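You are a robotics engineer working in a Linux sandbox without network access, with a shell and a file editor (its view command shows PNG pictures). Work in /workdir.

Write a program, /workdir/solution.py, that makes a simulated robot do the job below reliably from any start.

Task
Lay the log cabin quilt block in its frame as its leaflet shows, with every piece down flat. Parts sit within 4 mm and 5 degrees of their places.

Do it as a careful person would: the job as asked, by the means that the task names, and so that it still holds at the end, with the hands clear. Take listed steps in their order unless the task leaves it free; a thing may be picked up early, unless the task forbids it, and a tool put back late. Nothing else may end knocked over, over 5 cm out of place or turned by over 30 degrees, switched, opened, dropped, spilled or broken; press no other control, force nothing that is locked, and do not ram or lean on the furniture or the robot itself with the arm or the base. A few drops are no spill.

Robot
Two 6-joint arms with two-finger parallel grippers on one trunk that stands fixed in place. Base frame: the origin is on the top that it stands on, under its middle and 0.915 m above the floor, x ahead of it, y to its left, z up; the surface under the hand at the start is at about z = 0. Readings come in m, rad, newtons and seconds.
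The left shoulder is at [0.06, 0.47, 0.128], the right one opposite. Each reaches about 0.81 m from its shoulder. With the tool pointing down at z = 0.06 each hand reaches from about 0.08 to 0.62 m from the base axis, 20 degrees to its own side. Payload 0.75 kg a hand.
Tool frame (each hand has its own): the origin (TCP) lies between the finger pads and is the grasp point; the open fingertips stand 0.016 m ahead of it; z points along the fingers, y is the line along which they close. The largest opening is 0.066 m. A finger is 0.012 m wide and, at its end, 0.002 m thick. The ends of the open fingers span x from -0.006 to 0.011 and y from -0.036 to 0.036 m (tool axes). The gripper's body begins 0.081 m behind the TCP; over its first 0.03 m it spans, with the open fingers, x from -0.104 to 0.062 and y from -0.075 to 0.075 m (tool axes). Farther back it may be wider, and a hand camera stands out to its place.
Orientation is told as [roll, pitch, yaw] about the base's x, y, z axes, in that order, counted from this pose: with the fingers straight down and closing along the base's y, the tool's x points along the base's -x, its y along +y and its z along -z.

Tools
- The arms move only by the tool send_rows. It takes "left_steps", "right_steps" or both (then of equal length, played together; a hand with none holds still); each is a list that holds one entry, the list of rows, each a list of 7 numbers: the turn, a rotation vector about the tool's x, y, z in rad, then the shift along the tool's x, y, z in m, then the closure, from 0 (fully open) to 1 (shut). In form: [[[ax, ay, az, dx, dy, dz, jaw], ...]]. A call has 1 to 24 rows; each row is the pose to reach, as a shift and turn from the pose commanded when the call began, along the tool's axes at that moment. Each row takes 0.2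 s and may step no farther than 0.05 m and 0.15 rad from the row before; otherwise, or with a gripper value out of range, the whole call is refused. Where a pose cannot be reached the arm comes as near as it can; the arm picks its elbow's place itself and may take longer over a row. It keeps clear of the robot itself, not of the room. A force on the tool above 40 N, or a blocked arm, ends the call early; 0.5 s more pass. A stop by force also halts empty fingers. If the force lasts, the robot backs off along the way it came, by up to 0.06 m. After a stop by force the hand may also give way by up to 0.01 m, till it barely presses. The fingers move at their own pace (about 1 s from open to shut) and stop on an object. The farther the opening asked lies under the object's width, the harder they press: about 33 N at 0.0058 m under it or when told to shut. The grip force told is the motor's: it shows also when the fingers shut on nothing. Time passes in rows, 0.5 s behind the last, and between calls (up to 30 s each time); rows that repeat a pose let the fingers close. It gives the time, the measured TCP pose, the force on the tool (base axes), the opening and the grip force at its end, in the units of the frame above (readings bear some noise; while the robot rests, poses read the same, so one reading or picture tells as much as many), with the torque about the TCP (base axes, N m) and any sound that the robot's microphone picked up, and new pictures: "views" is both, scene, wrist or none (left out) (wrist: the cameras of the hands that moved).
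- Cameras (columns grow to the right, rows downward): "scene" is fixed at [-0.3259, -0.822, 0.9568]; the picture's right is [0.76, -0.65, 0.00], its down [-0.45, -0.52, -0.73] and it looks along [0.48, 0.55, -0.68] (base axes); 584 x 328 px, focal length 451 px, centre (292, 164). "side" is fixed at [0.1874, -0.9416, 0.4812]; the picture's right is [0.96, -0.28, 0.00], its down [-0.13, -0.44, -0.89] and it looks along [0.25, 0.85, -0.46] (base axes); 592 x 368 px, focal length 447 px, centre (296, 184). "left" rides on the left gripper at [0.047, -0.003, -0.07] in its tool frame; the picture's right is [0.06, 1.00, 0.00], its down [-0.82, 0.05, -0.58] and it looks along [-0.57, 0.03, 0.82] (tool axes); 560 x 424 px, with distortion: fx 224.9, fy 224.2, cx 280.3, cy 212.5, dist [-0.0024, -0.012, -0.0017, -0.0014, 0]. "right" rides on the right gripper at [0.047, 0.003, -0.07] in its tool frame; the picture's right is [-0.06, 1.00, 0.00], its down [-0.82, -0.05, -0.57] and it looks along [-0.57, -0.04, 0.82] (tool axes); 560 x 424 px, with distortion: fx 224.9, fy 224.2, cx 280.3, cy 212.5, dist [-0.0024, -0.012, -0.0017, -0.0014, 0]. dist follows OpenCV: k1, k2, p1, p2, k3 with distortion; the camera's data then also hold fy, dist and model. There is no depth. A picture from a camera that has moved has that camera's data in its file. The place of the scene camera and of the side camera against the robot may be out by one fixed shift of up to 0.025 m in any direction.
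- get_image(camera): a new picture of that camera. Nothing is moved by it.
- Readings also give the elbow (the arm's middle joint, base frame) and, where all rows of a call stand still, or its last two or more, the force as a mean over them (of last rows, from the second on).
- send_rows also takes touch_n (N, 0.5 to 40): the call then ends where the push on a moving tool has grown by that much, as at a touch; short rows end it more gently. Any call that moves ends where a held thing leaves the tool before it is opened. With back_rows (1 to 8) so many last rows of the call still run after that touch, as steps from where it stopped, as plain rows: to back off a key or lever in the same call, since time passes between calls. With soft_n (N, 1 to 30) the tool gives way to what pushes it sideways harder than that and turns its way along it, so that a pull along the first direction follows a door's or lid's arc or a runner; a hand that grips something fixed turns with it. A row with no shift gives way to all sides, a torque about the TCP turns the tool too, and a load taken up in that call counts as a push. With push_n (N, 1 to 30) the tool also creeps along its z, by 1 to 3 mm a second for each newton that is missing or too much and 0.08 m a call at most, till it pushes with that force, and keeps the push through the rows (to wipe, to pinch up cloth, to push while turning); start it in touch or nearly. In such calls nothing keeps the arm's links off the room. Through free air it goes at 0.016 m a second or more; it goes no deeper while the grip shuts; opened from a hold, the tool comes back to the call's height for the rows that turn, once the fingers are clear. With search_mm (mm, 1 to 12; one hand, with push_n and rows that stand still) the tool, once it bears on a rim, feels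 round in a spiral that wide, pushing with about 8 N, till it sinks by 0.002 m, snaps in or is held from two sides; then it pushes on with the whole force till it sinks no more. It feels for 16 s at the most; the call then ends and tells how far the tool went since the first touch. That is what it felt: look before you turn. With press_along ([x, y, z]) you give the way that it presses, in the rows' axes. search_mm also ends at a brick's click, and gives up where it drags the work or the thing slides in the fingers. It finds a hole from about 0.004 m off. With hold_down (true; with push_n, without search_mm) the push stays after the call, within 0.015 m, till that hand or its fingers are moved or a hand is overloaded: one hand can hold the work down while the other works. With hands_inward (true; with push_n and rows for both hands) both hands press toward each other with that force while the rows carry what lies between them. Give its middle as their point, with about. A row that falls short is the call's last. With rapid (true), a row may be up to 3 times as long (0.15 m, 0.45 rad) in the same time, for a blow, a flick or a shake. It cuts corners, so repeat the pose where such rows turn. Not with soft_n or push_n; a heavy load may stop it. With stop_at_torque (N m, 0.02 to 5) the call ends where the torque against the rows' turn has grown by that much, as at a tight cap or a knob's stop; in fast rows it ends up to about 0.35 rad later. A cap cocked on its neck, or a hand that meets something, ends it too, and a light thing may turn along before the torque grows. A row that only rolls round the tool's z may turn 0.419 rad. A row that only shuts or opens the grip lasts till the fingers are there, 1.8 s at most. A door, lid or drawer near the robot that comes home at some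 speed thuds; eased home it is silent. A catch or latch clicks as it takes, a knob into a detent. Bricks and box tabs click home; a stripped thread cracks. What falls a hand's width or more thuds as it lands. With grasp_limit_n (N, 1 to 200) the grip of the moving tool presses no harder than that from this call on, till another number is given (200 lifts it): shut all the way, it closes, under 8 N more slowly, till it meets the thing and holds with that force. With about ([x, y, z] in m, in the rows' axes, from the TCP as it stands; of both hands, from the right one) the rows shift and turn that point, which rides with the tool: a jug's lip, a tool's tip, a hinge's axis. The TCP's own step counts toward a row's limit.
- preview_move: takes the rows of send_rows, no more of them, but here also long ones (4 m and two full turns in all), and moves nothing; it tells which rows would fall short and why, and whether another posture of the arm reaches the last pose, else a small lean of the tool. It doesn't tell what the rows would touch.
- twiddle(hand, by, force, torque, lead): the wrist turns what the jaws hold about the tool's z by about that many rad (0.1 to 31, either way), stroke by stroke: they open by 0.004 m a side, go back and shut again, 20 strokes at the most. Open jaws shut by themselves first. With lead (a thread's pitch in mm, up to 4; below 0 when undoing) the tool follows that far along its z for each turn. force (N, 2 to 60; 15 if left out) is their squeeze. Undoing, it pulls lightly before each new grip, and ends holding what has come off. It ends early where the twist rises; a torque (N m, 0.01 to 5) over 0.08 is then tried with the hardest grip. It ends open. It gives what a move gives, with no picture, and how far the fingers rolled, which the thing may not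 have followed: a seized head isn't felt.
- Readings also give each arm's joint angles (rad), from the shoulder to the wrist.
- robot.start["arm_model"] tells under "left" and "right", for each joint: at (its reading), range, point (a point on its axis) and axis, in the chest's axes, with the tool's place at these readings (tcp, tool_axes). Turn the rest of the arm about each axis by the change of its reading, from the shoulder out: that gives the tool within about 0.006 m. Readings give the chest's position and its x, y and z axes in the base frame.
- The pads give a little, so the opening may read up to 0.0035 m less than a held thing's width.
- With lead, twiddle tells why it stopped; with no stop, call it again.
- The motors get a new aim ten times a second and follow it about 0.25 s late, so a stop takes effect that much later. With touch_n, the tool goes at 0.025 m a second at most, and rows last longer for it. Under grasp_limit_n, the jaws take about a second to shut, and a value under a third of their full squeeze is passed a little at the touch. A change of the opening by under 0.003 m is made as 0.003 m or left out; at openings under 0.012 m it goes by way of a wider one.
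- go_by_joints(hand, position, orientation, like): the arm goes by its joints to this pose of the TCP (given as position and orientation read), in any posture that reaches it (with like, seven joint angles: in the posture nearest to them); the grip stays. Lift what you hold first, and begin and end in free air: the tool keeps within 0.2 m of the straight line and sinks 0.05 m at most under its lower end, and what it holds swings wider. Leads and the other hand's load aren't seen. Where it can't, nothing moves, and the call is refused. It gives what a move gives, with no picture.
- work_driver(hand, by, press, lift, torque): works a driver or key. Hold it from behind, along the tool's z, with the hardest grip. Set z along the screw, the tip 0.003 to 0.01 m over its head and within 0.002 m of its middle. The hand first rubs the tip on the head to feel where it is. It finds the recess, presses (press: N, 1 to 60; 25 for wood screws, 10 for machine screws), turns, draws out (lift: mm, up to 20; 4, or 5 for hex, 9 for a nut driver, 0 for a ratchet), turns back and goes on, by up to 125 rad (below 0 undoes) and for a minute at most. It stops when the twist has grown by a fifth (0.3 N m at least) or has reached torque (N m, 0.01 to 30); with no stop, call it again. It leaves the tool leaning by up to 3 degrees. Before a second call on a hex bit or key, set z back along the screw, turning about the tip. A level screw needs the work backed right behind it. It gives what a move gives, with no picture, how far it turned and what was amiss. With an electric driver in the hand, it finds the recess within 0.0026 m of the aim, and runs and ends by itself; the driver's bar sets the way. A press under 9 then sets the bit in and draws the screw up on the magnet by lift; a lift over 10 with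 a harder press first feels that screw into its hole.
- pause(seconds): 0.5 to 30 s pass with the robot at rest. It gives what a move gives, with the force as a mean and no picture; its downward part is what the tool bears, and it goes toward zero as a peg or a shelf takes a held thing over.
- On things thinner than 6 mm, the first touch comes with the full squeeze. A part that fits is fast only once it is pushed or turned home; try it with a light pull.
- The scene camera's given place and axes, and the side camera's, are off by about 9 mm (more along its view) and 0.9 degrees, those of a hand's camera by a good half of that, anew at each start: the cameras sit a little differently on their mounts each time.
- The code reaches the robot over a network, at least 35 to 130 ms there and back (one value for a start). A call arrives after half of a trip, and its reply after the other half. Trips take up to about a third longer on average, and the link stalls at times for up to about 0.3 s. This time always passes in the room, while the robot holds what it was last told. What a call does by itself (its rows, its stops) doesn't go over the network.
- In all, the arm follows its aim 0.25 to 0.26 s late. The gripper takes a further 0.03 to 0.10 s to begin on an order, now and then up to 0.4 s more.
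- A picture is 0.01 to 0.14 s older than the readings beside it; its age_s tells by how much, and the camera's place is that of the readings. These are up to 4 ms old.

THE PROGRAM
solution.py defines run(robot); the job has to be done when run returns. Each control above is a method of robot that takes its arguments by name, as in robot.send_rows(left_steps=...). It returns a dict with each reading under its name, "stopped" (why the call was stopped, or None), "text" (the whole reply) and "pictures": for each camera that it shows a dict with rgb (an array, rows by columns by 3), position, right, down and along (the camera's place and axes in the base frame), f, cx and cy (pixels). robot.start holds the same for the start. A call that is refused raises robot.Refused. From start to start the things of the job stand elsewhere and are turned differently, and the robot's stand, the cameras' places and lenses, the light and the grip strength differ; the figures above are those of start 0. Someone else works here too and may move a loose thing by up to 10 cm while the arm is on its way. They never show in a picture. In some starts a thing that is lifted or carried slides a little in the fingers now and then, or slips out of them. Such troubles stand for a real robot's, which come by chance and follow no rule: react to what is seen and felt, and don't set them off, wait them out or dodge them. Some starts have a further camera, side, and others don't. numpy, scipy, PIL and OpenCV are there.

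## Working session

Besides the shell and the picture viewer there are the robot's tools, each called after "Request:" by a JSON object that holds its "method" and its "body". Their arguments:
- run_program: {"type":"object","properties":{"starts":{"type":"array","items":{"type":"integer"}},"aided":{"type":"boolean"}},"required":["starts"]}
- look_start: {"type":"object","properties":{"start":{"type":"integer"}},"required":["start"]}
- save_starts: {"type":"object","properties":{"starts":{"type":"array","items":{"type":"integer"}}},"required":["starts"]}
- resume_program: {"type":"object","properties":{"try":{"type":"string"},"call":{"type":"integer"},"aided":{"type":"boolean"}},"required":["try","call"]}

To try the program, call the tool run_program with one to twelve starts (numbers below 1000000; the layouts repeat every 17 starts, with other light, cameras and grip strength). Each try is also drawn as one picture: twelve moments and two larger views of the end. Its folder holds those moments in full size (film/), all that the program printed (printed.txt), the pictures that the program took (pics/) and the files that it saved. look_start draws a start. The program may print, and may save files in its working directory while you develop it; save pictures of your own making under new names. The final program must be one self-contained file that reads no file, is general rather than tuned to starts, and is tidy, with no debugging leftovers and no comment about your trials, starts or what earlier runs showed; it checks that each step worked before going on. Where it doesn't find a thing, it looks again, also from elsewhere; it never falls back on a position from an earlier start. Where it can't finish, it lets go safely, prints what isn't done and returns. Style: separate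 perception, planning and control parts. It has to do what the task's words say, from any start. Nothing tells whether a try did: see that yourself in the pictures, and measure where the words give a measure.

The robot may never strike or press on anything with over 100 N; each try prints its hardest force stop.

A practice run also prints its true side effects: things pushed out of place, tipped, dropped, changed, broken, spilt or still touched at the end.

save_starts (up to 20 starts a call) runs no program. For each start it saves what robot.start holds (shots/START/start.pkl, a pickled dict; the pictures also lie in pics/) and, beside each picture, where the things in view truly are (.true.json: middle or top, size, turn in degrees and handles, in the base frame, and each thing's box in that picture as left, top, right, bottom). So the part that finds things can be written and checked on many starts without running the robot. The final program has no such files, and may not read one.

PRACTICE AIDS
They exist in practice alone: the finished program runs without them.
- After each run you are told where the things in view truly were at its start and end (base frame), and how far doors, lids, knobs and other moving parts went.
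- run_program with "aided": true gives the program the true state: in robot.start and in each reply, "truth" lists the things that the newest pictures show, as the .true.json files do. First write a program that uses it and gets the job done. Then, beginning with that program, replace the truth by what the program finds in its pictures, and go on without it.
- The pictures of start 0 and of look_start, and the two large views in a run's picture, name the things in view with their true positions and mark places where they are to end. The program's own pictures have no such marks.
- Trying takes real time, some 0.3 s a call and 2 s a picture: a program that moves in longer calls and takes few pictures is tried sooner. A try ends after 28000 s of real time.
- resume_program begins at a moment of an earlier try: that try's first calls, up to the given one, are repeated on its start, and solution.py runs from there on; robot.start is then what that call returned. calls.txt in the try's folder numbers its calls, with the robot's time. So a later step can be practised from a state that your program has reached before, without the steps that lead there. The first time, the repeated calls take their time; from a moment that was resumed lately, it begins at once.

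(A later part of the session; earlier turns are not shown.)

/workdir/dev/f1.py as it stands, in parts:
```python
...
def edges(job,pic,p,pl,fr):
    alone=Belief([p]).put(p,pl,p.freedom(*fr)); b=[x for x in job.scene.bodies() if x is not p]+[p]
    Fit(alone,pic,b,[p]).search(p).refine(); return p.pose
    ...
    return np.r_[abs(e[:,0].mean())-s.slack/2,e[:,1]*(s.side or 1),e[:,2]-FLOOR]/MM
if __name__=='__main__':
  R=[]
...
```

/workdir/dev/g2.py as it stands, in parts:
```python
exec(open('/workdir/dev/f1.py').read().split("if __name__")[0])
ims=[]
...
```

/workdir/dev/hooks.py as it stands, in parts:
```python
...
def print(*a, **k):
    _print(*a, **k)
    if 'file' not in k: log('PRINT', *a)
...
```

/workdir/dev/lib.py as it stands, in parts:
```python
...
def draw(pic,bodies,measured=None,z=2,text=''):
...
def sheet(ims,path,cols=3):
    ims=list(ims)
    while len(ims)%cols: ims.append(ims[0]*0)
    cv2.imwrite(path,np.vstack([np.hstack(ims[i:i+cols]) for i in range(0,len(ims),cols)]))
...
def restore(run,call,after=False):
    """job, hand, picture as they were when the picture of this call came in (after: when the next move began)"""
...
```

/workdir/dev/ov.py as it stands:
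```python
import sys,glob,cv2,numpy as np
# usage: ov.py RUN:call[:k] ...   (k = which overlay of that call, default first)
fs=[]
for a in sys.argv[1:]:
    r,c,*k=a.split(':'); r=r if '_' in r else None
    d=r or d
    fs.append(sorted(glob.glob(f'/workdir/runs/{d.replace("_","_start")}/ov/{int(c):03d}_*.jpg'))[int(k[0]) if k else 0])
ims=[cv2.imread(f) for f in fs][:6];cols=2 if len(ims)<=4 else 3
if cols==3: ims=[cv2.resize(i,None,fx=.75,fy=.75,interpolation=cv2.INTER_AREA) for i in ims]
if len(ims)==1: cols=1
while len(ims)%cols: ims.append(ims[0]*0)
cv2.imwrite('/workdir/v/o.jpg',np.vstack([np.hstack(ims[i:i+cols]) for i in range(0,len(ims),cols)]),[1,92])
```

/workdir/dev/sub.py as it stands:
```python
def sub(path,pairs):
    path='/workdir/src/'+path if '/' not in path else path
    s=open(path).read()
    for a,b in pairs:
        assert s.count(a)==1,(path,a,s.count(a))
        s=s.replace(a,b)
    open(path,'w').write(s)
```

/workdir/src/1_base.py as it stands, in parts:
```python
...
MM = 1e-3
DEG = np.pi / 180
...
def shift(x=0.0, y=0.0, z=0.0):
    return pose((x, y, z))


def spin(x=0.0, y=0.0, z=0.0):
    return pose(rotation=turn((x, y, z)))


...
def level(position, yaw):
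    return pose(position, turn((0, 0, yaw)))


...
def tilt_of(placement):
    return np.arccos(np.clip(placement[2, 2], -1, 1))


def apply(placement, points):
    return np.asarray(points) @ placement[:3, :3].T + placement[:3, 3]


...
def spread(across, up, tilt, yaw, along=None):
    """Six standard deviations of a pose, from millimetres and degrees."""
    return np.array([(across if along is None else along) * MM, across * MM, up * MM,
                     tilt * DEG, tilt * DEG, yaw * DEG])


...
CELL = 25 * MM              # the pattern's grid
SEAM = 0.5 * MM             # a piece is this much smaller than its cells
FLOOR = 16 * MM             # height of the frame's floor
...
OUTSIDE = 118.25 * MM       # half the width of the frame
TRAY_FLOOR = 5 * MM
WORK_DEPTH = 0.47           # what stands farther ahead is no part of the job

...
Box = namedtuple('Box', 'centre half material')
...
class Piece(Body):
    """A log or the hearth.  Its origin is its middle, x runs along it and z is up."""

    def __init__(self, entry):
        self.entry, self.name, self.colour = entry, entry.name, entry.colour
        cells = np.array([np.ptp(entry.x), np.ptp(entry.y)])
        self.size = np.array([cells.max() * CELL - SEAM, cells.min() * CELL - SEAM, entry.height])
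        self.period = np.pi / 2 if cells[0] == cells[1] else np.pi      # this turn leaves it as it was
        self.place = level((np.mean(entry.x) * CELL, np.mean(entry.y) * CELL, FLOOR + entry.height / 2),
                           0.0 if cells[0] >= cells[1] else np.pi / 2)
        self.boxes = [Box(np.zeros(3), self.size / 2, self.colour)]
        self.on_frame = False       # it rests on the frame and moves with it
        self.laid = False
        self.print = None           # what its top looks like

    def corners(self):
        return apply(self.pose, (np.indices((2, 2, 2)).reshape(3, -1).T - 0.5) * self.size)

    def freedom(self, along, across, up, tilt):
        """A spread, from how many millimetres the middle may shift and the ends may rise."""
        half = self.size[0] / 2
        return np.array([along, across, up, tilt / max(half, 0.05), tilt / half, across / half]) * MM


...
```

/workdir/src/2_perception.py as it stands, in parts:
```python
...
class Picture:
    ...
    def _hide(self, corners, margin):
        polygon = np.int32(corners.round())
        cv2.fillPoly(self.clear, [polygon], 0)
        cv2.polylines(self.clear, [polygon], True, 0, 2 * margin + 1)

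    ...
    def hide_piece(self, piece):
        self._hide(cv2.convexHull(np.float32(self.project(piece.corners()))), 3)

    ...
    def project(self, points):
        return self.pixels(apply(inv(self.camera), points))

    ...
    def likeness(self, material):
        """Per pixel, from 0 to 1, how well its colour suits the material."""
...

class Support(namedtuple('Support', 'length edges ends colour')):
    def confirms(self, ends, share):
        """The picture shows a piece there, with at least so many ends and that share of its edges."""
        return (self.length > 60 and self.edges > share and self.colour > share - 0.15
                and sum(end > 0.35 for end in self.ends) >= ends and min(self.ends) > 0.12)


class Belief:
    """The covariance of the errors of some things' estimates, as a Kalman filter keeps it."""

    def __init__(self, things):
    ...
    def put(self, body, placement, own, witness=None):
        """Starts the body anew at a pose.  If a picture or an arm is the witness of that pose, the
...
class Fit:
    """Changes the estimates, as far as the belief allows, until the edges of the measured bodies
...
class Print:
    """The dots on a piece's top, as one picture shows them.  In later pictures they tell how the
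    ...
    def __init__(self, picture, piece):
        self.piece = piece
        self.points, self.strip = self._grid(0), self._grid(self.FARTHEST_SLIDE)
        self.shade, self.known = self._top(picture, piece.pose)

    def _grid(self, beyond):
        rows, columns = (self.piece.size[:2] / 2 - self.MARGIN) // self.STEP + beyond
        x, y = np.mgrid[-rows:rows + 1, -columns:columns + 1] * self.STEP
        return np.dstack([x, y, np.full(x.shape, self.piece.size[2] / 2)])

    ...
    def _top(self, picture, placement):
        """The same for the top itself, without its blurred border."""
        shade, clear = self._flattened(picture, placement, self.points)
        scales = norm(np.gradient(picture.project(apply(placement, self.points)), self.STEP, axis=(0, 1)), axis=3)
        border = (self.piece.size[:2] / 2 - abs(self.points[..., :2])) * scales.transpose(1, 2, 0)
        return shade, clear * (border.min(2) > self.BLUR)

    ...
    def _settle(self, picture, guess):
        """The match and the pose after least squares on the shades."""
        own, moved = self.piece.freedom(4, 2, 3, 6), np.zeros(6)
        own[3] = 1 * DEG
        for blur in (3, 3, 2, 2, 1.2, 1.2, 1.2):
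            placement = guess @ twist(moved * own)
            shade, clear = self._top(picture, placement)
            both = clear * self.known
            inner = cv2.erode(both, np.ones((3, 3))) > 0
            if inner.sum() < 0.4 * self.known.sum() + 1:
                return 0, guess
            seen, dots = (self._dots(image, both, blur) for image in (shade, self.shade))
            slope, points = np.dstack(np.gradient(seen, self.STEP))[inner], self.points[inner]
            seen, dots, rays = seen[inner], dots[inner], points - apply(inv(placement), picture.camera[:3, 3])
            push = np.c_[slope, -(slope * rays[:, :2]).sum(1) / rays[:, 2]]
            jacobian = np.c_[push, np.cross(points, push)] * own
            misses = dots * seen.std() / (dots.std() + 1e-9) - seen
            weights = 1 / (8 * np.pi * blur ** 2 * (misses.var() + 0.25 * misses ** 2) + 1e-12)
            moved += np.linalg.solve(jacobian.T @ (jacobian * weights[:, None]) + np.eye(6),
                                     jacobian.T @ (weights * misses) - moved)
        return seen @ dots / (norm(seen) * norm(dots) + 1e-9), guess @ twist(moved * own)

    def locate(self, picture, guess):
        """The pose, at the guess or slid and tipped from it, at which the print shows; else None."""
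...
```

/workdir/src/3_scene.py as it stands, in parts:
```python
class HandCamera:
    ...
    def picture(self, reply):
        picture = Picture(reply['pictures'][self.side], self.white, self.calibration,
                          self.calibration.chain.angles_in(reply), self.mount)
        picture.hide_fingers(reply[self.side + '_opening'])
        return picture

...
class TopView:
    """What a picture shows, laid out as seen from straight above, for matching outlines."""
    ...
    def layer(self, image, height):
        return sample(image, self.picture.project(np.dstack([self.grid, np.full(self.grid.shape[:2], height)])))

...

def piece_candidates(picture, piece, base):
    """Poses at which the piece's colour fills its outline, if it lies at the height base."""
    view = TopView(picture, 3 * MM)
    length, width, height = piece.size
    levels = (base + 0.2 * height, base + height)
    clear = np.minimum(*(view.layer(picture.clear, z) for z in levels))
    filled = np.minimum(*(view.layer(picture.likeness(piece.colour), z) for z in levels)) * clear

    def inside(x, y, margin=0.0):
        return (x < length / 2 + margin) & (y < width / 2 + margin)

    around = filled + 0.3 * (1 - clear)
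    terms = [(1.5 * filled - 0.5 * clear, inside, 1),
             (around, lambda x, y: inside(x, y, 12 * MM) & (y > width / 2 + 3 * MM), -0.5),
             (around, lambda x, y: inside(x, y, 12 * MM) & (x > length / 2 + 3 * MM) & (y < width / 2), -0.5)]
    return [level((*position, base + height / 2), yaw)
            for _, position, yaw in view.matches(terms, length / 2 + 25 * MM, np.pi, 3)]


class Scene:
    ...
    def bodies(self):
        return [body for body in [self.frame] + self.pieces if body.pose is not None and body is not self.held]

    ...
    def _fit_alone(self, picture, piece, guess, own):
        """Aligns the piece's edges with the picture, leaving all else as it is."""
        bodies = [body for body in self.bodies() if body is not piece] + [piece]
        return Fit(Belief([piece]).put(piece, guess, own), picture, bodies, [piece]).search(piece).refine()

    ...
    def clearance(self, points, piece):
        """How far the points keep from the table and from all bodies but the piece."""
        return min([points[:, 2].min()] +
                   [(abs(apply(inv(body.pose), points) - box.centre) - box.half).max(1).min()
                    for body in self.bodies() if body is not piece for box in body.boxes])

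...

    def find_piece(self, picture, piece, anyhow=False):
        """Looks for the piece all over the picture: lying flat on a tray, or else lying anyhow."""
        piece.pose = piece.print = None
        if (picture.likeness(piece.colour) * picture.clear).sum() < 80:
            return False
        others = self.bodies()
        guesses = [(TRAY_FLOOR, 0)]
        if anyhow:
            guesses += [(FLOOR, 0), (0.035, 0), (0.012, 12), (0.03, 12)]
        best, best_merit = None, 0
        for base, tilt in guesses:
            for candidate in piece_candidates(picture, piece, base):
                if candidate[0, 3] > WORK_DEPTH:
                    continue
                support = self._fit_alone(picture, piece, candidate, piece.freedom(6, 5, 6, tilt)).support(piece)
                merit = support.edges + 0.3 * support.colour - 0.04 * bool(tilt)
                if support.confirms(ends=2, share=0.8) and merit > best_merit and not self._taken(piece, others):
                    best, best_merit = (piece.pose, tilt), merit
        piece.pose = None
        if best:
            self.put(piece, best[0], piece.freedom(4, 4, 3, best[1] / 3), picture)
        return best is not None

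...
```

```bash
cd /workdir && export OMP_NUM_THREADS=1; for r in runs/01[3-7]_*; do awk -v r=$r '/PICK|INSERT|HAND_ON|PUSH_OUT|CHECK/{ph=$0} /move /{mv=$0} /left the tool|not in the fingers/&&/PRINT/{print substr(r,6), substr(ph,1,48), "|", substr(mv,14,36), "|", substr($0,20,60); want=1} /find_piece/&&want{print "        ", substr($0,12,120); want=0}' $r/log.txt; done | sed 's/np.float64//g; s/array//; s/  */ /g'; grep -h "held\|print " runs/017_start22/log.txt | sed -n 20,50p | cut -c1-110
```

```text
013_start3 [ 43 82] PICK left short blue log | move l [235.8 141.9 29.1] 10 miss | rying again: the left arm stopped: stopped in row 9 (left ha
 find_piece short blue log True (([237.7, 127.9, 12.3]), (1.8), (0.0), np.False_)
014_start10 [ 19 34] PICK left long blue log | move l [260.3 323.9 27.1] -9 miss | ishap: the left arm stopped: stopped in row 9 (left hand): t
 find_piece long blue log True (([260.7, 323.7, 12.5]), (-9.1), (0.0), np.False_)
015_start7 [ 27 53] INSERT left long blue log | move l [284.5 324.8 84.6] -5 miss | ishap: the left arm stopped: stopped in row 7 (left hand): t
 find_piece long blue log True (([265.9, 310.9, 12.6]), (-4.5), (0.0), np.False_)
015_start8 [ 69 113] PICK right short blue log | move r [151.2 -79.8 40.3] 86 miss | ishap: the right arm stopped: stopped in row 8 (right hand):
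 find_piece short blue log True (([155.1, -80.8, 21.6]), (87.1), (0.0), np.True_)
016_start12 [ 50 94] INSERT left short blue log | move l [186.4 -92.8 41.2] -102 mis | ishap: the short blue log is not in the fingers.
 find_piece short blue log True (([188.1, -92.9, 21. ]), (76.0), (0.0), np.True_)
016_start12 [372 677] PICK right red hearth square | move r [ 208.8 -493.2 47.9] 0 mis | ishap: the right arm stopped: stopped in row 9 (right hand):
 find_piece red hearth square True (([ 218.8, -480.8, 21.7]), (-84.7), (0.0), np.False_)
016_start13 [134 242] PICK left short pink log | move l [305. 236.7 25.7] 7 miss [ | ishap: the left arm stopped: stopped in row 9 (left hand): t
 find_piece short pink log True (([304.7, 239.9, 11.5]), (11.4), (0.0), np.False_)
016_start15 [101 182] INSERT left short blue log | move l [153. -90.3 44.7] -87 miss | ishap: the left arm stopped: stopped in row 8 (left hand): t
 find_piece short blue log False False
016_start24 [131 246] INSERT right short pink log | move r [256.9 21. 83.5] -2 miss | ishap: the right arm stopped: stopped in row 16 (right hand)
 find_piece short pink log False False
017_start30 [156 288] PICK right long purple log | move r [ 340.7 -452.9 31.4] 2 mis | ishap: the right arm stopped: stopped in row 9 (right hand):
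 find_piece long purple log True (([ 340.1, -450.2, 19.8]), (2.0), (0.0), np.False_)
017_start30 [373 674] INSERT right red hearth square | move r [ 209.4 -456. 106.1] 2 mis | ishap: the right arm stopped: stopped in row 12 (right hand)
 find_piece red hearth square True (([ 203.2, -218.6, 36. ]), (3.0), (12.1), np.False_)
017_start30 [377 680] PICK right red hearth square | move r [ 208.4 -219. 60.6] 2 mis | ishap: the red hearth square is not in the fingers.
 find_piece red hearth square True (([ 209.4, -223.4, 26.4]), (1.3), (25.1), np.False_)
[ 93   178]   held [0.88]  [-1.1  0.   9.5  0.2 -0.1 -0.3] 
[ 95   181]   held [0.87]  [-1.2  0.1  9.5  0.3  0.2 -0.2] 
[100   194]   print long pink log [0.91] [-0.3 -0.1 -0.3  0.   0.2  0.1]
[102   196]   print long pink log [0.69, 0.69] [ 0.2  0.  -0.3  0.  -0.5  0. ]
[107   206]   held [0.74, 0.74]  [-1.2 -0.   9.4  0.1  0.5  0.1] 
[109   210]   held [0.75, 0.75]  [-1.3 -0.   9.5  0.   0.6  0.1] 
[111   214]   held [0.8]  [-1.3 -0.   9.5  0.2  0.5  0.1] 
[115   219]   held [0.5, 0.5] L431 e0.98 c0.81 ends[0.75] [-1.6 -0.1  4.   0.4  0.2  0.1] 
[117   221]   held [0.74, 0.74]  [-1.3 -0.   4.4  0.6  0.2 -0. ] 
[120   226]   print long pink log [0.79, 0.79] [ 0.  -0.1 -0.4  0.1  0.2 -0. ]
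[125   236]   print short pink log [0.94] [-0.1 -0.  -0.  -0.2 -0.1 -0.1]
[131   247]   held [0.91]  [-0.5  0.  10.   0.1  0.1 -0.1] 
[133   250]   held [0.9]  [-0.6  0.1 10.   0.4  0.4 -0.1] 
[138   263]   print short pink log [0.81] [ 0.1 -0.5 -0.3  0.1 -0.   0.2]
[140   265]   print short pink log [0.86] [ 0.   0.  -0.  -0.  -0.1 -0. ]
[146   278]   held [0.86]  [ 0.5 -0.   8.6  0.1 -0.1  0. ] 
[148   282]   held [0.86]  [ 0.5 -0.1  8.6 -0.1 -0.1  0. ] 
[150   286]   held [0.86]  [ 0.4 -0.1  8.6 -0.2 -0.2 -0. ] 
[154   290]   held [0.78, 0.78]  [ 0.  -0.1  6.1 -0.3 -0.1  0.1] 
[156   293]   held [0.84]  [-0.  -0.1  6.1 -0.3  0.1  0. ] 
[159   297]   print short pink log [0.37, 0.07] None
[163   305]   print long purple log [0.97] [ 0.   0.   0.5  0.   0.1 -0. ]
[168   316]   held [0.96]  [-0.3  0.1 10.5  0.3  0.1 -0. ] 
[171   321]   held [0.96]  [-0.4  0.1 10.6  0.3  0.1  0. ] 
[173   326]   held [0.96]  [-0.3  0.  10.4  0.5  0.1 -0.1] 
[177   331]   held [0.96]  [-0.8  0.1  5.7  0.8  0.1 -0.5] 
[179   333]   held [0.96]  [-0.8  0.1  5.8  0.8 -0.  -0.5] 
[182   337]   print long purple log [0.98] [ 0.2 -0.1 -0.6  0.2  0.  -0.2]
[186   343]   print short purple log [0.98] [-0.4  0.   0.5  0.1  0.2  0. ]
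[193   358]   held [0.96]  [-0.6  0.1 11.3  0.3 -0.3 -0. ] 
[195   361]   held [0.96]  [-0.6  0.1 11.2  0.5 -0.1 -0.1] 
```

View /workdir/shots/100/pics/000_scene.png

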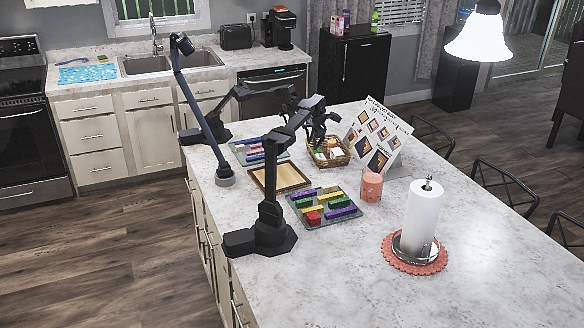

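```bash
cd /workdir && export OMP_NUM_THREADS=1; sed -n '/^\[373/,/^\[396/p' runs/017_start30/log.txt | cut -c1-150 | grep -v "follow frame"; ls runs/017_start30/ov | awk -F_ '$1>=374 && $1<=392' | tr '\n' ' '
```

```text
[373   674]   move r [ 209.4 -456.   106.1] 2 miss [ 0.2  0.2 -0.5 -0.1 -0.3 -0. ] calls 1 op 48.4
[373   674] INSERT right red hearth square
[374   677] REPLY stopped in row 12 (right hand): the held thing left the tool; the commanded pose is now the measured one ['t: 677.2', "right joints 
[374   677] PRINT Mishap: the right arm stopped: stopped in row 12 (right hand): the held thing left the tool; the commanded pose is now the measured 
[376   680]   move r [ 174.3 -170.4  180. ] 0 miss [ 0.4 -0.4  0.7  0.1 -0.  -0.1] calls 1 op 65.6
[377   680]   find_piece red hearth square True (array([ 203.2, -218.6,   36. ]), np.float64(3.0), np.float64(12.1), np.False_)
[377   680] PICK right red hearth square
[378   684]   move r [ 203.2 -218.6  121.5] 3 miss [ 0.2 -0.   0.4  0.2 -0.1  0.1] calls 1 op 65.6
[379   684]   follow red hearth square True L421 e0.64 c0.71 ends[0.52, 0.75] rel [-28.6   3.9  -0.5   1.  -19.2  -3.1] chi 2.4 at [ 203.2 -223.8   36
[380   686]   move r [ 210.9 -216.1   81. ] 3 miss [ 0.4 -0.4 -0.7  0.1 -0.   0.1] calls 1 op 65.6
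[381   686]   print red hearth square [0.87] [-0.8  1.2  0.3  0.9  4.2 -1. ]
[382   689]   move r [ 208.4 -219.    60.6] 2 miss [ 0.4  0.1  0.1  0.  -0.  -0. ] calls 1 op 65.6
[383   690] PRINT Mishap: the red hearth square is not in the fingers.
[384   693]   move r [ 158.8 -218.6  180. ] 0 miss [ 0.3 -0.9  0.   0.2 -0.1  0.1] calls 1 op 65.6
[385   693]   find_piece red hearth square True (array([ 209.4, -223.4,   26.4]), np.float64(1.3), np.float64(25.1), np.False_)
[385   693] PICK right red hearth square
[386   698]   move r [ 209.4 -223.4  111.9] 1 miss [ 0.2 -0.6 -0.5 -0.   0.1  0. ] calls 1 op 65.6
[387   698]   follow red hearth square True L517 e0.94 c0.95 ends[0.94, 0.99] rel [ 0.2 -0.7 -0.4  0.6 -0.3  0.1] chi 0.2 at [ 208.9 -223.5   26.4] 1.
[388   700]   move r [ 200.3 -204.    67.4] 1 miss [ 0.5  0.2  0.   0.2 -0.1 -0.1] calls 1 op 65.6
[389   700]   print red hearth square [0.99] [-0.1 -0.8  1.  -0.   0.2 -0. ]
[391   704]   move r [ 203.5 -211.    53.7] 1 miss [ 0.6  0.4 -0.7  0.3  0.1  0.1] calls 1 op 55.6
[393   708]   move r [ 203.9 -210.6  110.6] 1 miss [-0.9 -0.1 -2.2 -0.1  0.2  0. ] calls 1 op 48.4
[393   708] INSERT right red hearth square
[394   711]   move r [225.  -79.5 110.6] -2 miss [ 0.3 -0.6 -0.2 -0.3  0.  -0.1] calls 1 op 48.4
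[395   711]   held [0.98]  [ 5.1 -0.2  6.9 -0.4  1.  -1.1] 
[396   714]   move r [284.3 -81.2  98. ] -1 miss [ 0.   0.2  0.3 -0.1 -0.   0.1] calls 1 op 48.4
377_227.jpg 379_228.jpg 381_229.jpg 385_230.jpg 387_231.jpg 389_232.jpg 
```

```bash
cd /workdir && python3 dev/ov.py 017_30:377 :379 :385 :387
```

```text
(no output)
```

View /workdir/v/o.jpg

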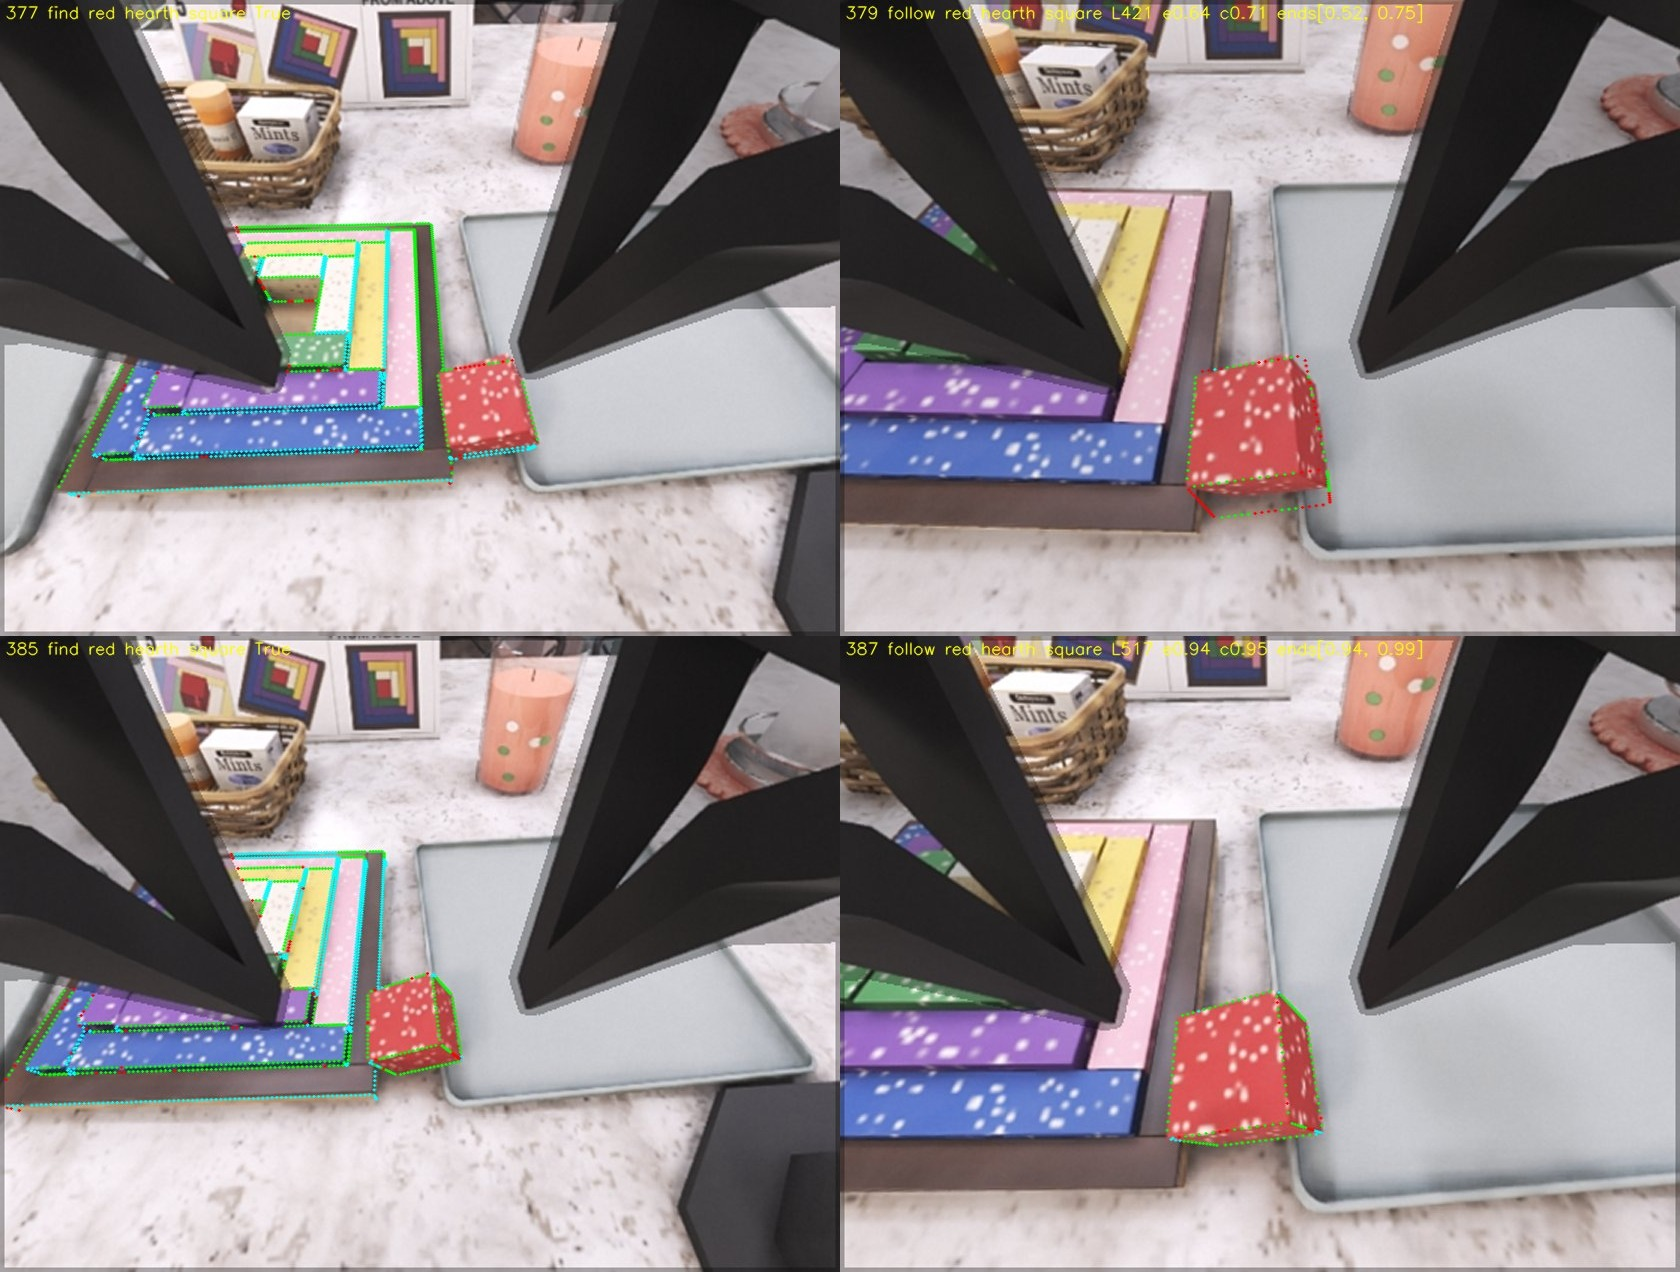

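```bash
cd /workdir && cp -r src dev/src_017b && cat > /tmp/ed.py <<'EOF'
exec(open('/workdir/dev/sub.py').read())
sub('1_base.py',[
('''    """A log or the hearth.  Its origin is its middle, x runs along it and z is up."""

    def __init__(self, entry):
        self.entry, self.name, self.colour = entry, entry.name, entry.colour
        cells = np.array([np.ptp(entry.x), np.ptp(entry.y)])
        self.size = np.array([cells.max() * CELL - SEAM, cells.min() * CELL - SEAM, entry.height])
        self.period = np.pi / 2 if cells[0] == cells[1] else np.pi      # this turn leaves it as it was
        self.place = level((np.mean(entry.x) * CELL, np.mean(entry.y) * CELL, FLOOR + entry.height / 2),
                           0.0 if cells[0] >= cells[1] else np.pi / 2)
        self.boxes = [Box(np.zeros(3), self.size / 2, self.colour)]
        self.on_frame = False       # it rests on the frame and moves with it
        self.laid = False
        self.print = None           # what its top looks like

''','''    """A log or the hearth.  Its origin is its middle, x runs along it and z is up as it lies."""

    def __init__(self, entry):
        self.name, self.colour = entry.name, entry.colour
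        cells = np.array([np.ptp(entry.x), np.ptp(entry.y)])
        self.shape = np.array([cells.max() * CELL - SEAM, cells.min() * CELL - SEAM, entry.height])
        self.place = level((np.mean(entry.x) * CELL, np.mean(entry.y) * CELL, FLOOR + entry.height / 2),
                           0.0 if cells[0] >= cells[1] else np.pi / 2)
        self.on_side = False
        self.on_frame = False       # it rests on the frame and moves with it
        self.laid = False
        self.footing = None         # the place on its tray where it lay
        self.print = None           # what the face that is up looks like
        self.top = None             # and the face that belongs up
        self.tumbles = 0            # since that face was last seen

    @property
    def size(self):
        return self.shape[[0, 2, 1]] if self.on_side else self.shape

    @property
    def boxes(self):
        return [Box(np.zeros(3), self.size / 2, self.colour)]

    @property
    def period(self):
        """The turn about z that leaves it as it was."""
        return np.pi / 2 if self.size[0] == self.size[1] else np.pi

    @property
    def overturned(self):
        """If a whole round of turning does not show its top, a face of the same size will do."""
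        return self.on_side or 0 < self.tumbles < 5

    def resting_on(self, footing):
        return footing @ shift(z=self.size[2] / 2)

'''),
('''    def corners(self):
        return apply(self.pose, (np.indices((2, 2, 2)).reshape(3, -1).T - 0.5) * self.size)
''','''    def points(self, count=2):
        """A lattice of points through it, in its own axes; by default its corners."""
        return (np.indices((count, 2, 2)).reshape(3, -1).T / (count - 1, 1, 1) - 0.5) * self.size
'''),
])
sub('2_perception.py',[
("self.project(piece.corners())","self.project(apply(piece.pose, piece.points()))"),
('''        self.piece = piece
        self.points''','''        self.size, self.period = piece.size, piece.period
        self.freedom = piece.freedom(4, 2, 3, 6)
        self.freedom[3] = 1 * DEG
        self.points'''),
("(self.piece.size[:2] / 2 - self.MARGIN)","(self.size[:2] / 2 - self.MARGIN)"),
("np.full(x.shape, self.piece.size[2] / 2)","np.full(x.shape, self.size[2] / 2)"),
("(self.piece.size[:2] / 2 - abs(","(self.size[:2] / 2 - abs("),
('''        own, moved = self.piece.freedom(4, 2, 3, 6), np.zeros(6)
        own[3] = 1 * DEG
''','''        own, moved = self.freedom, np.zeros(6)
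'''),
])
s=open('/workdir/src/3_scene.py').read()
a=s.index("    def find_piece(self")
s=s[:a]+'''    def _find(self, picture, piece, guesses, own, ends, share):
        """Notes the piece at the possible pose that fits best from the guesses, if that is confirmed."""
        fits = []
        for guess in guesses:
            support = self._fit_alone(picture, piece, guess, own).support(piece)
            if support.confirms(ends, share) and -4 * MM < self.room_below(piece) < TRAY_LIP + 4 * MM:
                fits.append((support.merit - 0.05 * abs(np.sin(2 * tilt_of(piece.pose))), piece.pose))
        piece.pose = None
        if fits:
            self.put(piece, max(fits, key=itemgetter(0))[1], own / 2, picture)
        return bool(fits)

    def room_below(self, piece):
        return self.clearance(apply(piece.pose, 0.999 * piece.points(25)), piece)

    def _candidates(self, picture, piece, bases):
        piece.pose, piece.print, piece.on_side = None, None, False
        return [candidate for base in bases for candidate in piece_candidates(picture, piece, base, self.bodies())
                if candidate[0, 3] < WORK_DEPTH]

    def find_on_tray(self, picture, piece):
        """Looks all over the picture for the piece, lying flat on a tray."""
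        guesses = self._candidates(picture, piece, [TRAY_FLOOR])
        return self._find(picture, piece, guesses, piece.freedom(6, 5, 6, 0), ends=2, share=0.8)

    def find_anyhow(self, picture, piece, ends, share):
        """Looks all over the picture for the piece, lying on any face or leaning."""
        guesses = [candidate @ spin(z=yaw) @ spin(x=roll)
                   for candidate in self._candidates(picture, piece, np.array([5, 18, 31, 44]) * MM)
                   for yaw in np.arange(0, np.pi, piece.period) for roll in np.arange(0, np.pi, np.pi / 8)]
        if not self._find(picture, piece, guesses, spread(5, 6, 9, 4), ends, share):
            return False
        quarters = max(range(4), key=lambda count: (piece.pose @ spin(x=count * np.pi / 2))[2, 2])
        piece.pose, piece.on_side = piece.pose @ spin(x=quarters * np.pi / 2), quarters % 2 == 1
        return True

    def recognise(self, picture, piece):
        """Takes the print of the face that is up, unless that is known again as the top."""
        if piece.tumbles:
            upright = piece.pose @ shift(z=(piece.size[2] - piece.shape[2]) / 2)
            for yaw in np.arange(0, 2 * np.pi, piece.top.period):
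                placement = piece.top.locate(picture, upright @ spin(z=yaw))
                if placement is not None:
                    piece.pose, piece.print, piece.on_side, piece.tumbles = placement, piece.top, False, 0
                    return
        piece.print = Print(picture, piece)
        if not piece.tumbles:
            piece.top = piece.print
'''
open('/workdir/src/3_scene.py','w').write(s)
sub('3_scene.py',[
('''def piece_candidates(picture, piece, base):
    """Poses at which the piece's colour fills its outline, if it lies at the height base."""
    view = TopView(picture, 3 * MM)
    length, width, height = piece.size
    levels = (base + 0.2 * height, base + height)
    clear = np.minimum(*(view.layer(picture.clear, z) for z in levels))
''','''def piece_candidates(picture, piece, base, bodies):
    """Poses at which the piece's colour fills its outline, if it lies at the height base."""
    unexplained = picture.clear.copy()
    for body in bodies:
        if body.boxes[0].material == piece.colour:
            cv2.fillPoly(unexplained, [np.int32(picture.outline(body))], 0)
    if (picture.likeness(piece.colour) * unexplained).sum() < 80:
        return []
    view = TopView(picture, 3 * MM)
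    length, width, height = piece.size
    levels = (base + 0.2 * height, base + height)
    clear = np.minimum(*(view.layer(unexplained, z) for z in levels))
'''),
])
sub('2_perception.py',[
('''        self._hide(cv2.convexHull(np.float32(self.project(apply(piece.pose, piece.points())))), 3)
''','''        self._hide(self.outline(piece), 3)

    def outline(self, piece):
        return cv2.convexHull(np.float32(self.project(apply(piece.pose, piece.points())).clip(-9999, 9999)))
'''),
('''class Support(namedtuple('Support', 'length edges ends colour')):
    def confirms(self, ends, share):
        """The picture shows a piece there, with at least so many ends and that share of its edges."""
        return (self.length > 60 and self.edges > share and self.colour > share - 0.15
                and sum(end > 0.35 for end in self.ends) >= ends and min(self.ends) > 0.12)
''','''class Support(namedtuple('Support', 'length edges ends colour')):
    @property
    def merit(self):
        return self.edges + 0.3 * self.colour

    def confirms(self, ends, share):
        """The picture shows a piece there, with at least so many ends and that share of its edges."""
        return (self.length > 60 and self.edges > share and self.colour > share - 0.15
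                and sum(end > 0.35 for end in self.ends) >= ends and min(self.ends, default=1) > 0.12)
''')])
sub('1_base.py',[("TRAY_FLOOR = 5 * MM\n","TRAY_FLOOR, TRAY_LIP = 5 * MM, 14 * MM\n")])
EOF
python3 /tmp/ed.py; cat > dev/i1.py <<'EOF'
exec(open('/workdir/dev/f1.py').read().split("if __name__")[0])
FITS=[]
_o=Fit.support
def sup(s,*b):
    r=_o(s,*b);FITS.append((r,b[0].pose));return r
Fit.support=sup
def rp(p):
    e=Rotation.from_matrix(p[:3,:3]).as_euler('xyz')/DEG;return np.r_[p[:3,3]/MM,e]
if __name__=='__main__':
  ims=[]
  for a in sys.argv[1:]:
    run,c,name=a.split(':');run=run.replace('_','_start')
    job,h,pic=restore(run,int(c));p=job.scene.pieces[int(name)];FITS.clear();t=time.time()
    f=job.scene.find_anyhow(pic,p,0,.6);print(a,f,len(FITS),'%.1fs'%(time.time()-t),f and (rp(p.pose),p.on_side))
    for r,q in sorted(FITS,key=lambda x:-x[0].merit)[:4]: print('    %.2f e%.2f c%.2f L%.0f'%(r.merit,r.edges,r.colour,r.length),np.array(r.ends),rp(q))
    ims.append(draw(pic,job.scene.bodies(),[p] if f else None,z=1.1,text=a))
  sheet(ims,'/workdir/v/o.jpg',3)
EOF
export OMP_NUM_THREADS=1; grep -n "find_piece short blue" runs/016_start15/log.txt | cut -c1-120;  grep -n "find_piece short pink" runs/016_start24/log.txt | cut -c1-60 | head -5; python3 dev/i1.py 017_30:377:12 017_30:379:12 017_30:385:12
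```

```text
24:[ 19    38]   find_piece short blue log True (array([235.8, 145.9,  10.3]), np.float64(3.3), np.float64(0.0), np.Fals
144:[105   190]   find_piece short blue log False False
147:[107   196]   find_piece short blue log False False
149:[109   202]   find_piece short blue log False False
151:[111   208]   find_piece short blue log False False
153:[113   211]   find_piece short blue log False False
155:[115   216]   find_piece short blue log True (array([162.9, -73.7,  29.1]), np.float64(-89.8), np.float64(0.0), np.T
165:[120   230]   find_piece short blue log False False
170:[122   238]   find_piece short blue log True (array([166.2, -79.8,  39.6]), np.float64(-87.8), np.float64(9.1), np.T
24:[ 19    38]   find_piece short pink log True (array([314.
179:[135   255]   find_piece short pink log False False
182:[137   260]   find_piece short pink log False False
184:[139   267]   find_piece short pink log False False
187:[141   274]   find_piece short pink log False False
017_30:377:12 True 48 2.9s (array([ 208.9, -223.8,   26.8,  -25.7,    0. ,    1.1]), False)
    1.25 e0.97 c0.94 L315 [1.  0.8] [ 208.9 -223.8   26.8  154.3    0.     1.1]
    1.25 e0.97 c0.94 L313 [0.8 1. ] [ 209.  -223.8   26.4  -25.7    0.     1. ]
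    1.25 e0.97 c0.94 L314 [1.  0.8] [ 209.  -223.8   26.7  154.1    0.     1.1]
    1.25 e0.97 c0.93 L315 [0.9 1. ] [ 209.  -223.8   26.4    0.    25.7   91. ]
017_30:379:12 True 64 3.8s (array([ 209.1, -223.4,   26.6,  -25.5,    0.3,    1. ]), False)
    1.20 e0.91 c0.96 L475 [0.9 0.9] [ 209.1 -223.4   26.6  154.5    0.3    1. ]
    1.20 e0.91 c0.96 L475 [0.9 0.9] [ 209.  -223.4   26.8  154.5    0.3    1. ]
    1.20 e0.91 c0.96 L475 [0.9 0.9] [ 209.1 -223.4   26.7  154.5    0.3    1. ]
    1.20 e0.91 c0.96 L475 [0.9 0.9] [ 209.  -223.4   26.8  154.5    0.3    1. ]
017_30:385:12 True 96 5.5s (array([ 209.4, -223.5,   26.2,  -25.2,   -0.2,    1.3]), False)
    1.23 e0.94 c0.98 L316 [1.  0.8] [ 209.4 -223.5   26.2  154.8   -0.2    1.3]
    1.23 e0.93 c0.98 L316 [1.  0.8] [ 209.4 -223.5   26.2  154.7   -0.1    1.3]
    1.22 e0.93 c0.98 L317 [1.  0.8] [ 209.1 -223.4   27.   154.9   -0.2    1.3]
    1.22 e0.93 c0.98 L317 [1.  0.8] [ 209.3 -223.4   26.6  154.8   -0.2    1.3]
```

```bash
cd /workdir && export OMP_NUM_THREADS=1; python3 dev/i1.py 016_15:105:1 016_15:120:1 016_15:122:1 016_24:135:3 016_24:137:3 016_24:139:3
```

```text
016_15:105:1 True 40 3.1s (array([162.4, -74.9,  34.4,   1.5,  -0.4,  88.7]), False)
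    1.28 e0.98 c1.00 L474 [0.9] [163.8 -78.5  31.    1.6  -2.5  89.5]
    1.28 e0.98 c1.00 L474 [0.8] [163.9 -78.3  30.7   2.2  -1.9  89.2]
    1.27 e0.97 c1.00 L479 [1.] [162.4 -74.9  34.4   1.5  -0.4  88.7]
    1.26 e0.96 c1.00 L396 [0.8] [166.5 -87.9  24.3   1.3  -8.5  92.1]
016_15:120:1 True 48 3.5s (array([167.7, -97.8,  30.6,  -0.3,   6.8, -88.4]), False)
    1.30 e1.00 c0.99 L514 [] [167.7 -97.8  30.6  -0.3   6.8 -88.4]
    1.29 e0.99 c1.00 L572 [1.] [166.8 -81.9  33.3  -4.1   9.  -88.3]
    1.28 e0.99 c0.99 L576 [1.] [166.8 -80.5  33.3  -4.1   8.3 -88.3]
    1.28 e0.98 c0.99 L563 [1.] [166.6 -74.   33.7  -4.3   5.  -88.5]
016_15:122:1 True 32 3.2s (array([167.5, -79.1,  35. ,  -1. ,   9.4, -87.9]), False)
    1.29 e0.99 c1.00 L352 [1.] [172.  -78.2  24.4  16.5   4.5 -88.5]
    1.29 e0.99 c1.00 L494 [1.] [173.1 -77.4  20.5  18.2   4.8 -88.9]
    1.27 e0.98 c1.00 L522 [1.] [169.6 -78.4  26.9   1.1   5.5 -88.6]
    1.26 e0.96 c1.00 L447 [1.] [170.2 -77.4  22.   -2.4   6.1 -88. ]
016_24:135:3 False 0 1.0s False
016_24:137:3 False 96 6.1s False
    0.76 e0.53 c0.76 L307 [0.3 0.2] [ 326.  -228.3   42.1   22.2   -0.5   -9.7]
    0.70 e0.47 c0.78 L218 [0.2 0.2] [ 324.5 -229.3   41.     3.9    1.7  -10.1]
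    0.70 e0.46 c0.79 L272 [0.7 0.4] [ 470.7 -195.3   27.   113.6   -0.2   68.7]
    0.67 e0.45 c0.73 L279 [0.6 0.4] [ 452.7 -203.1   38.9  136.6   -5.4   77.3]
016_24:139:3 True 80 5.3s (array([ 325.5, -523.5,   16.9,  -23.2,    1.9,  -14. ]), False)
    0.82 e0.64 c0.62 L416 [0.6 0.2] [ 326.  -534.1    6.4  157.8    1.4  -13.6]
    0.82 e0.58 c0.79 L275 [0.6 0.2] [ 324.5 -537.3    8.4  134.     3.5  -15.7]
    0.81 e0.57 c0.79 L280 [0.6 0.2] [ 325.3 -523.2   22.7  133.6    1.8  -14.1]
    0.80 e0.62 c0.61 L425 [0.5 0.2] [ 325.5 -523.5   16.9  156.8    1.9  -14. ]
```

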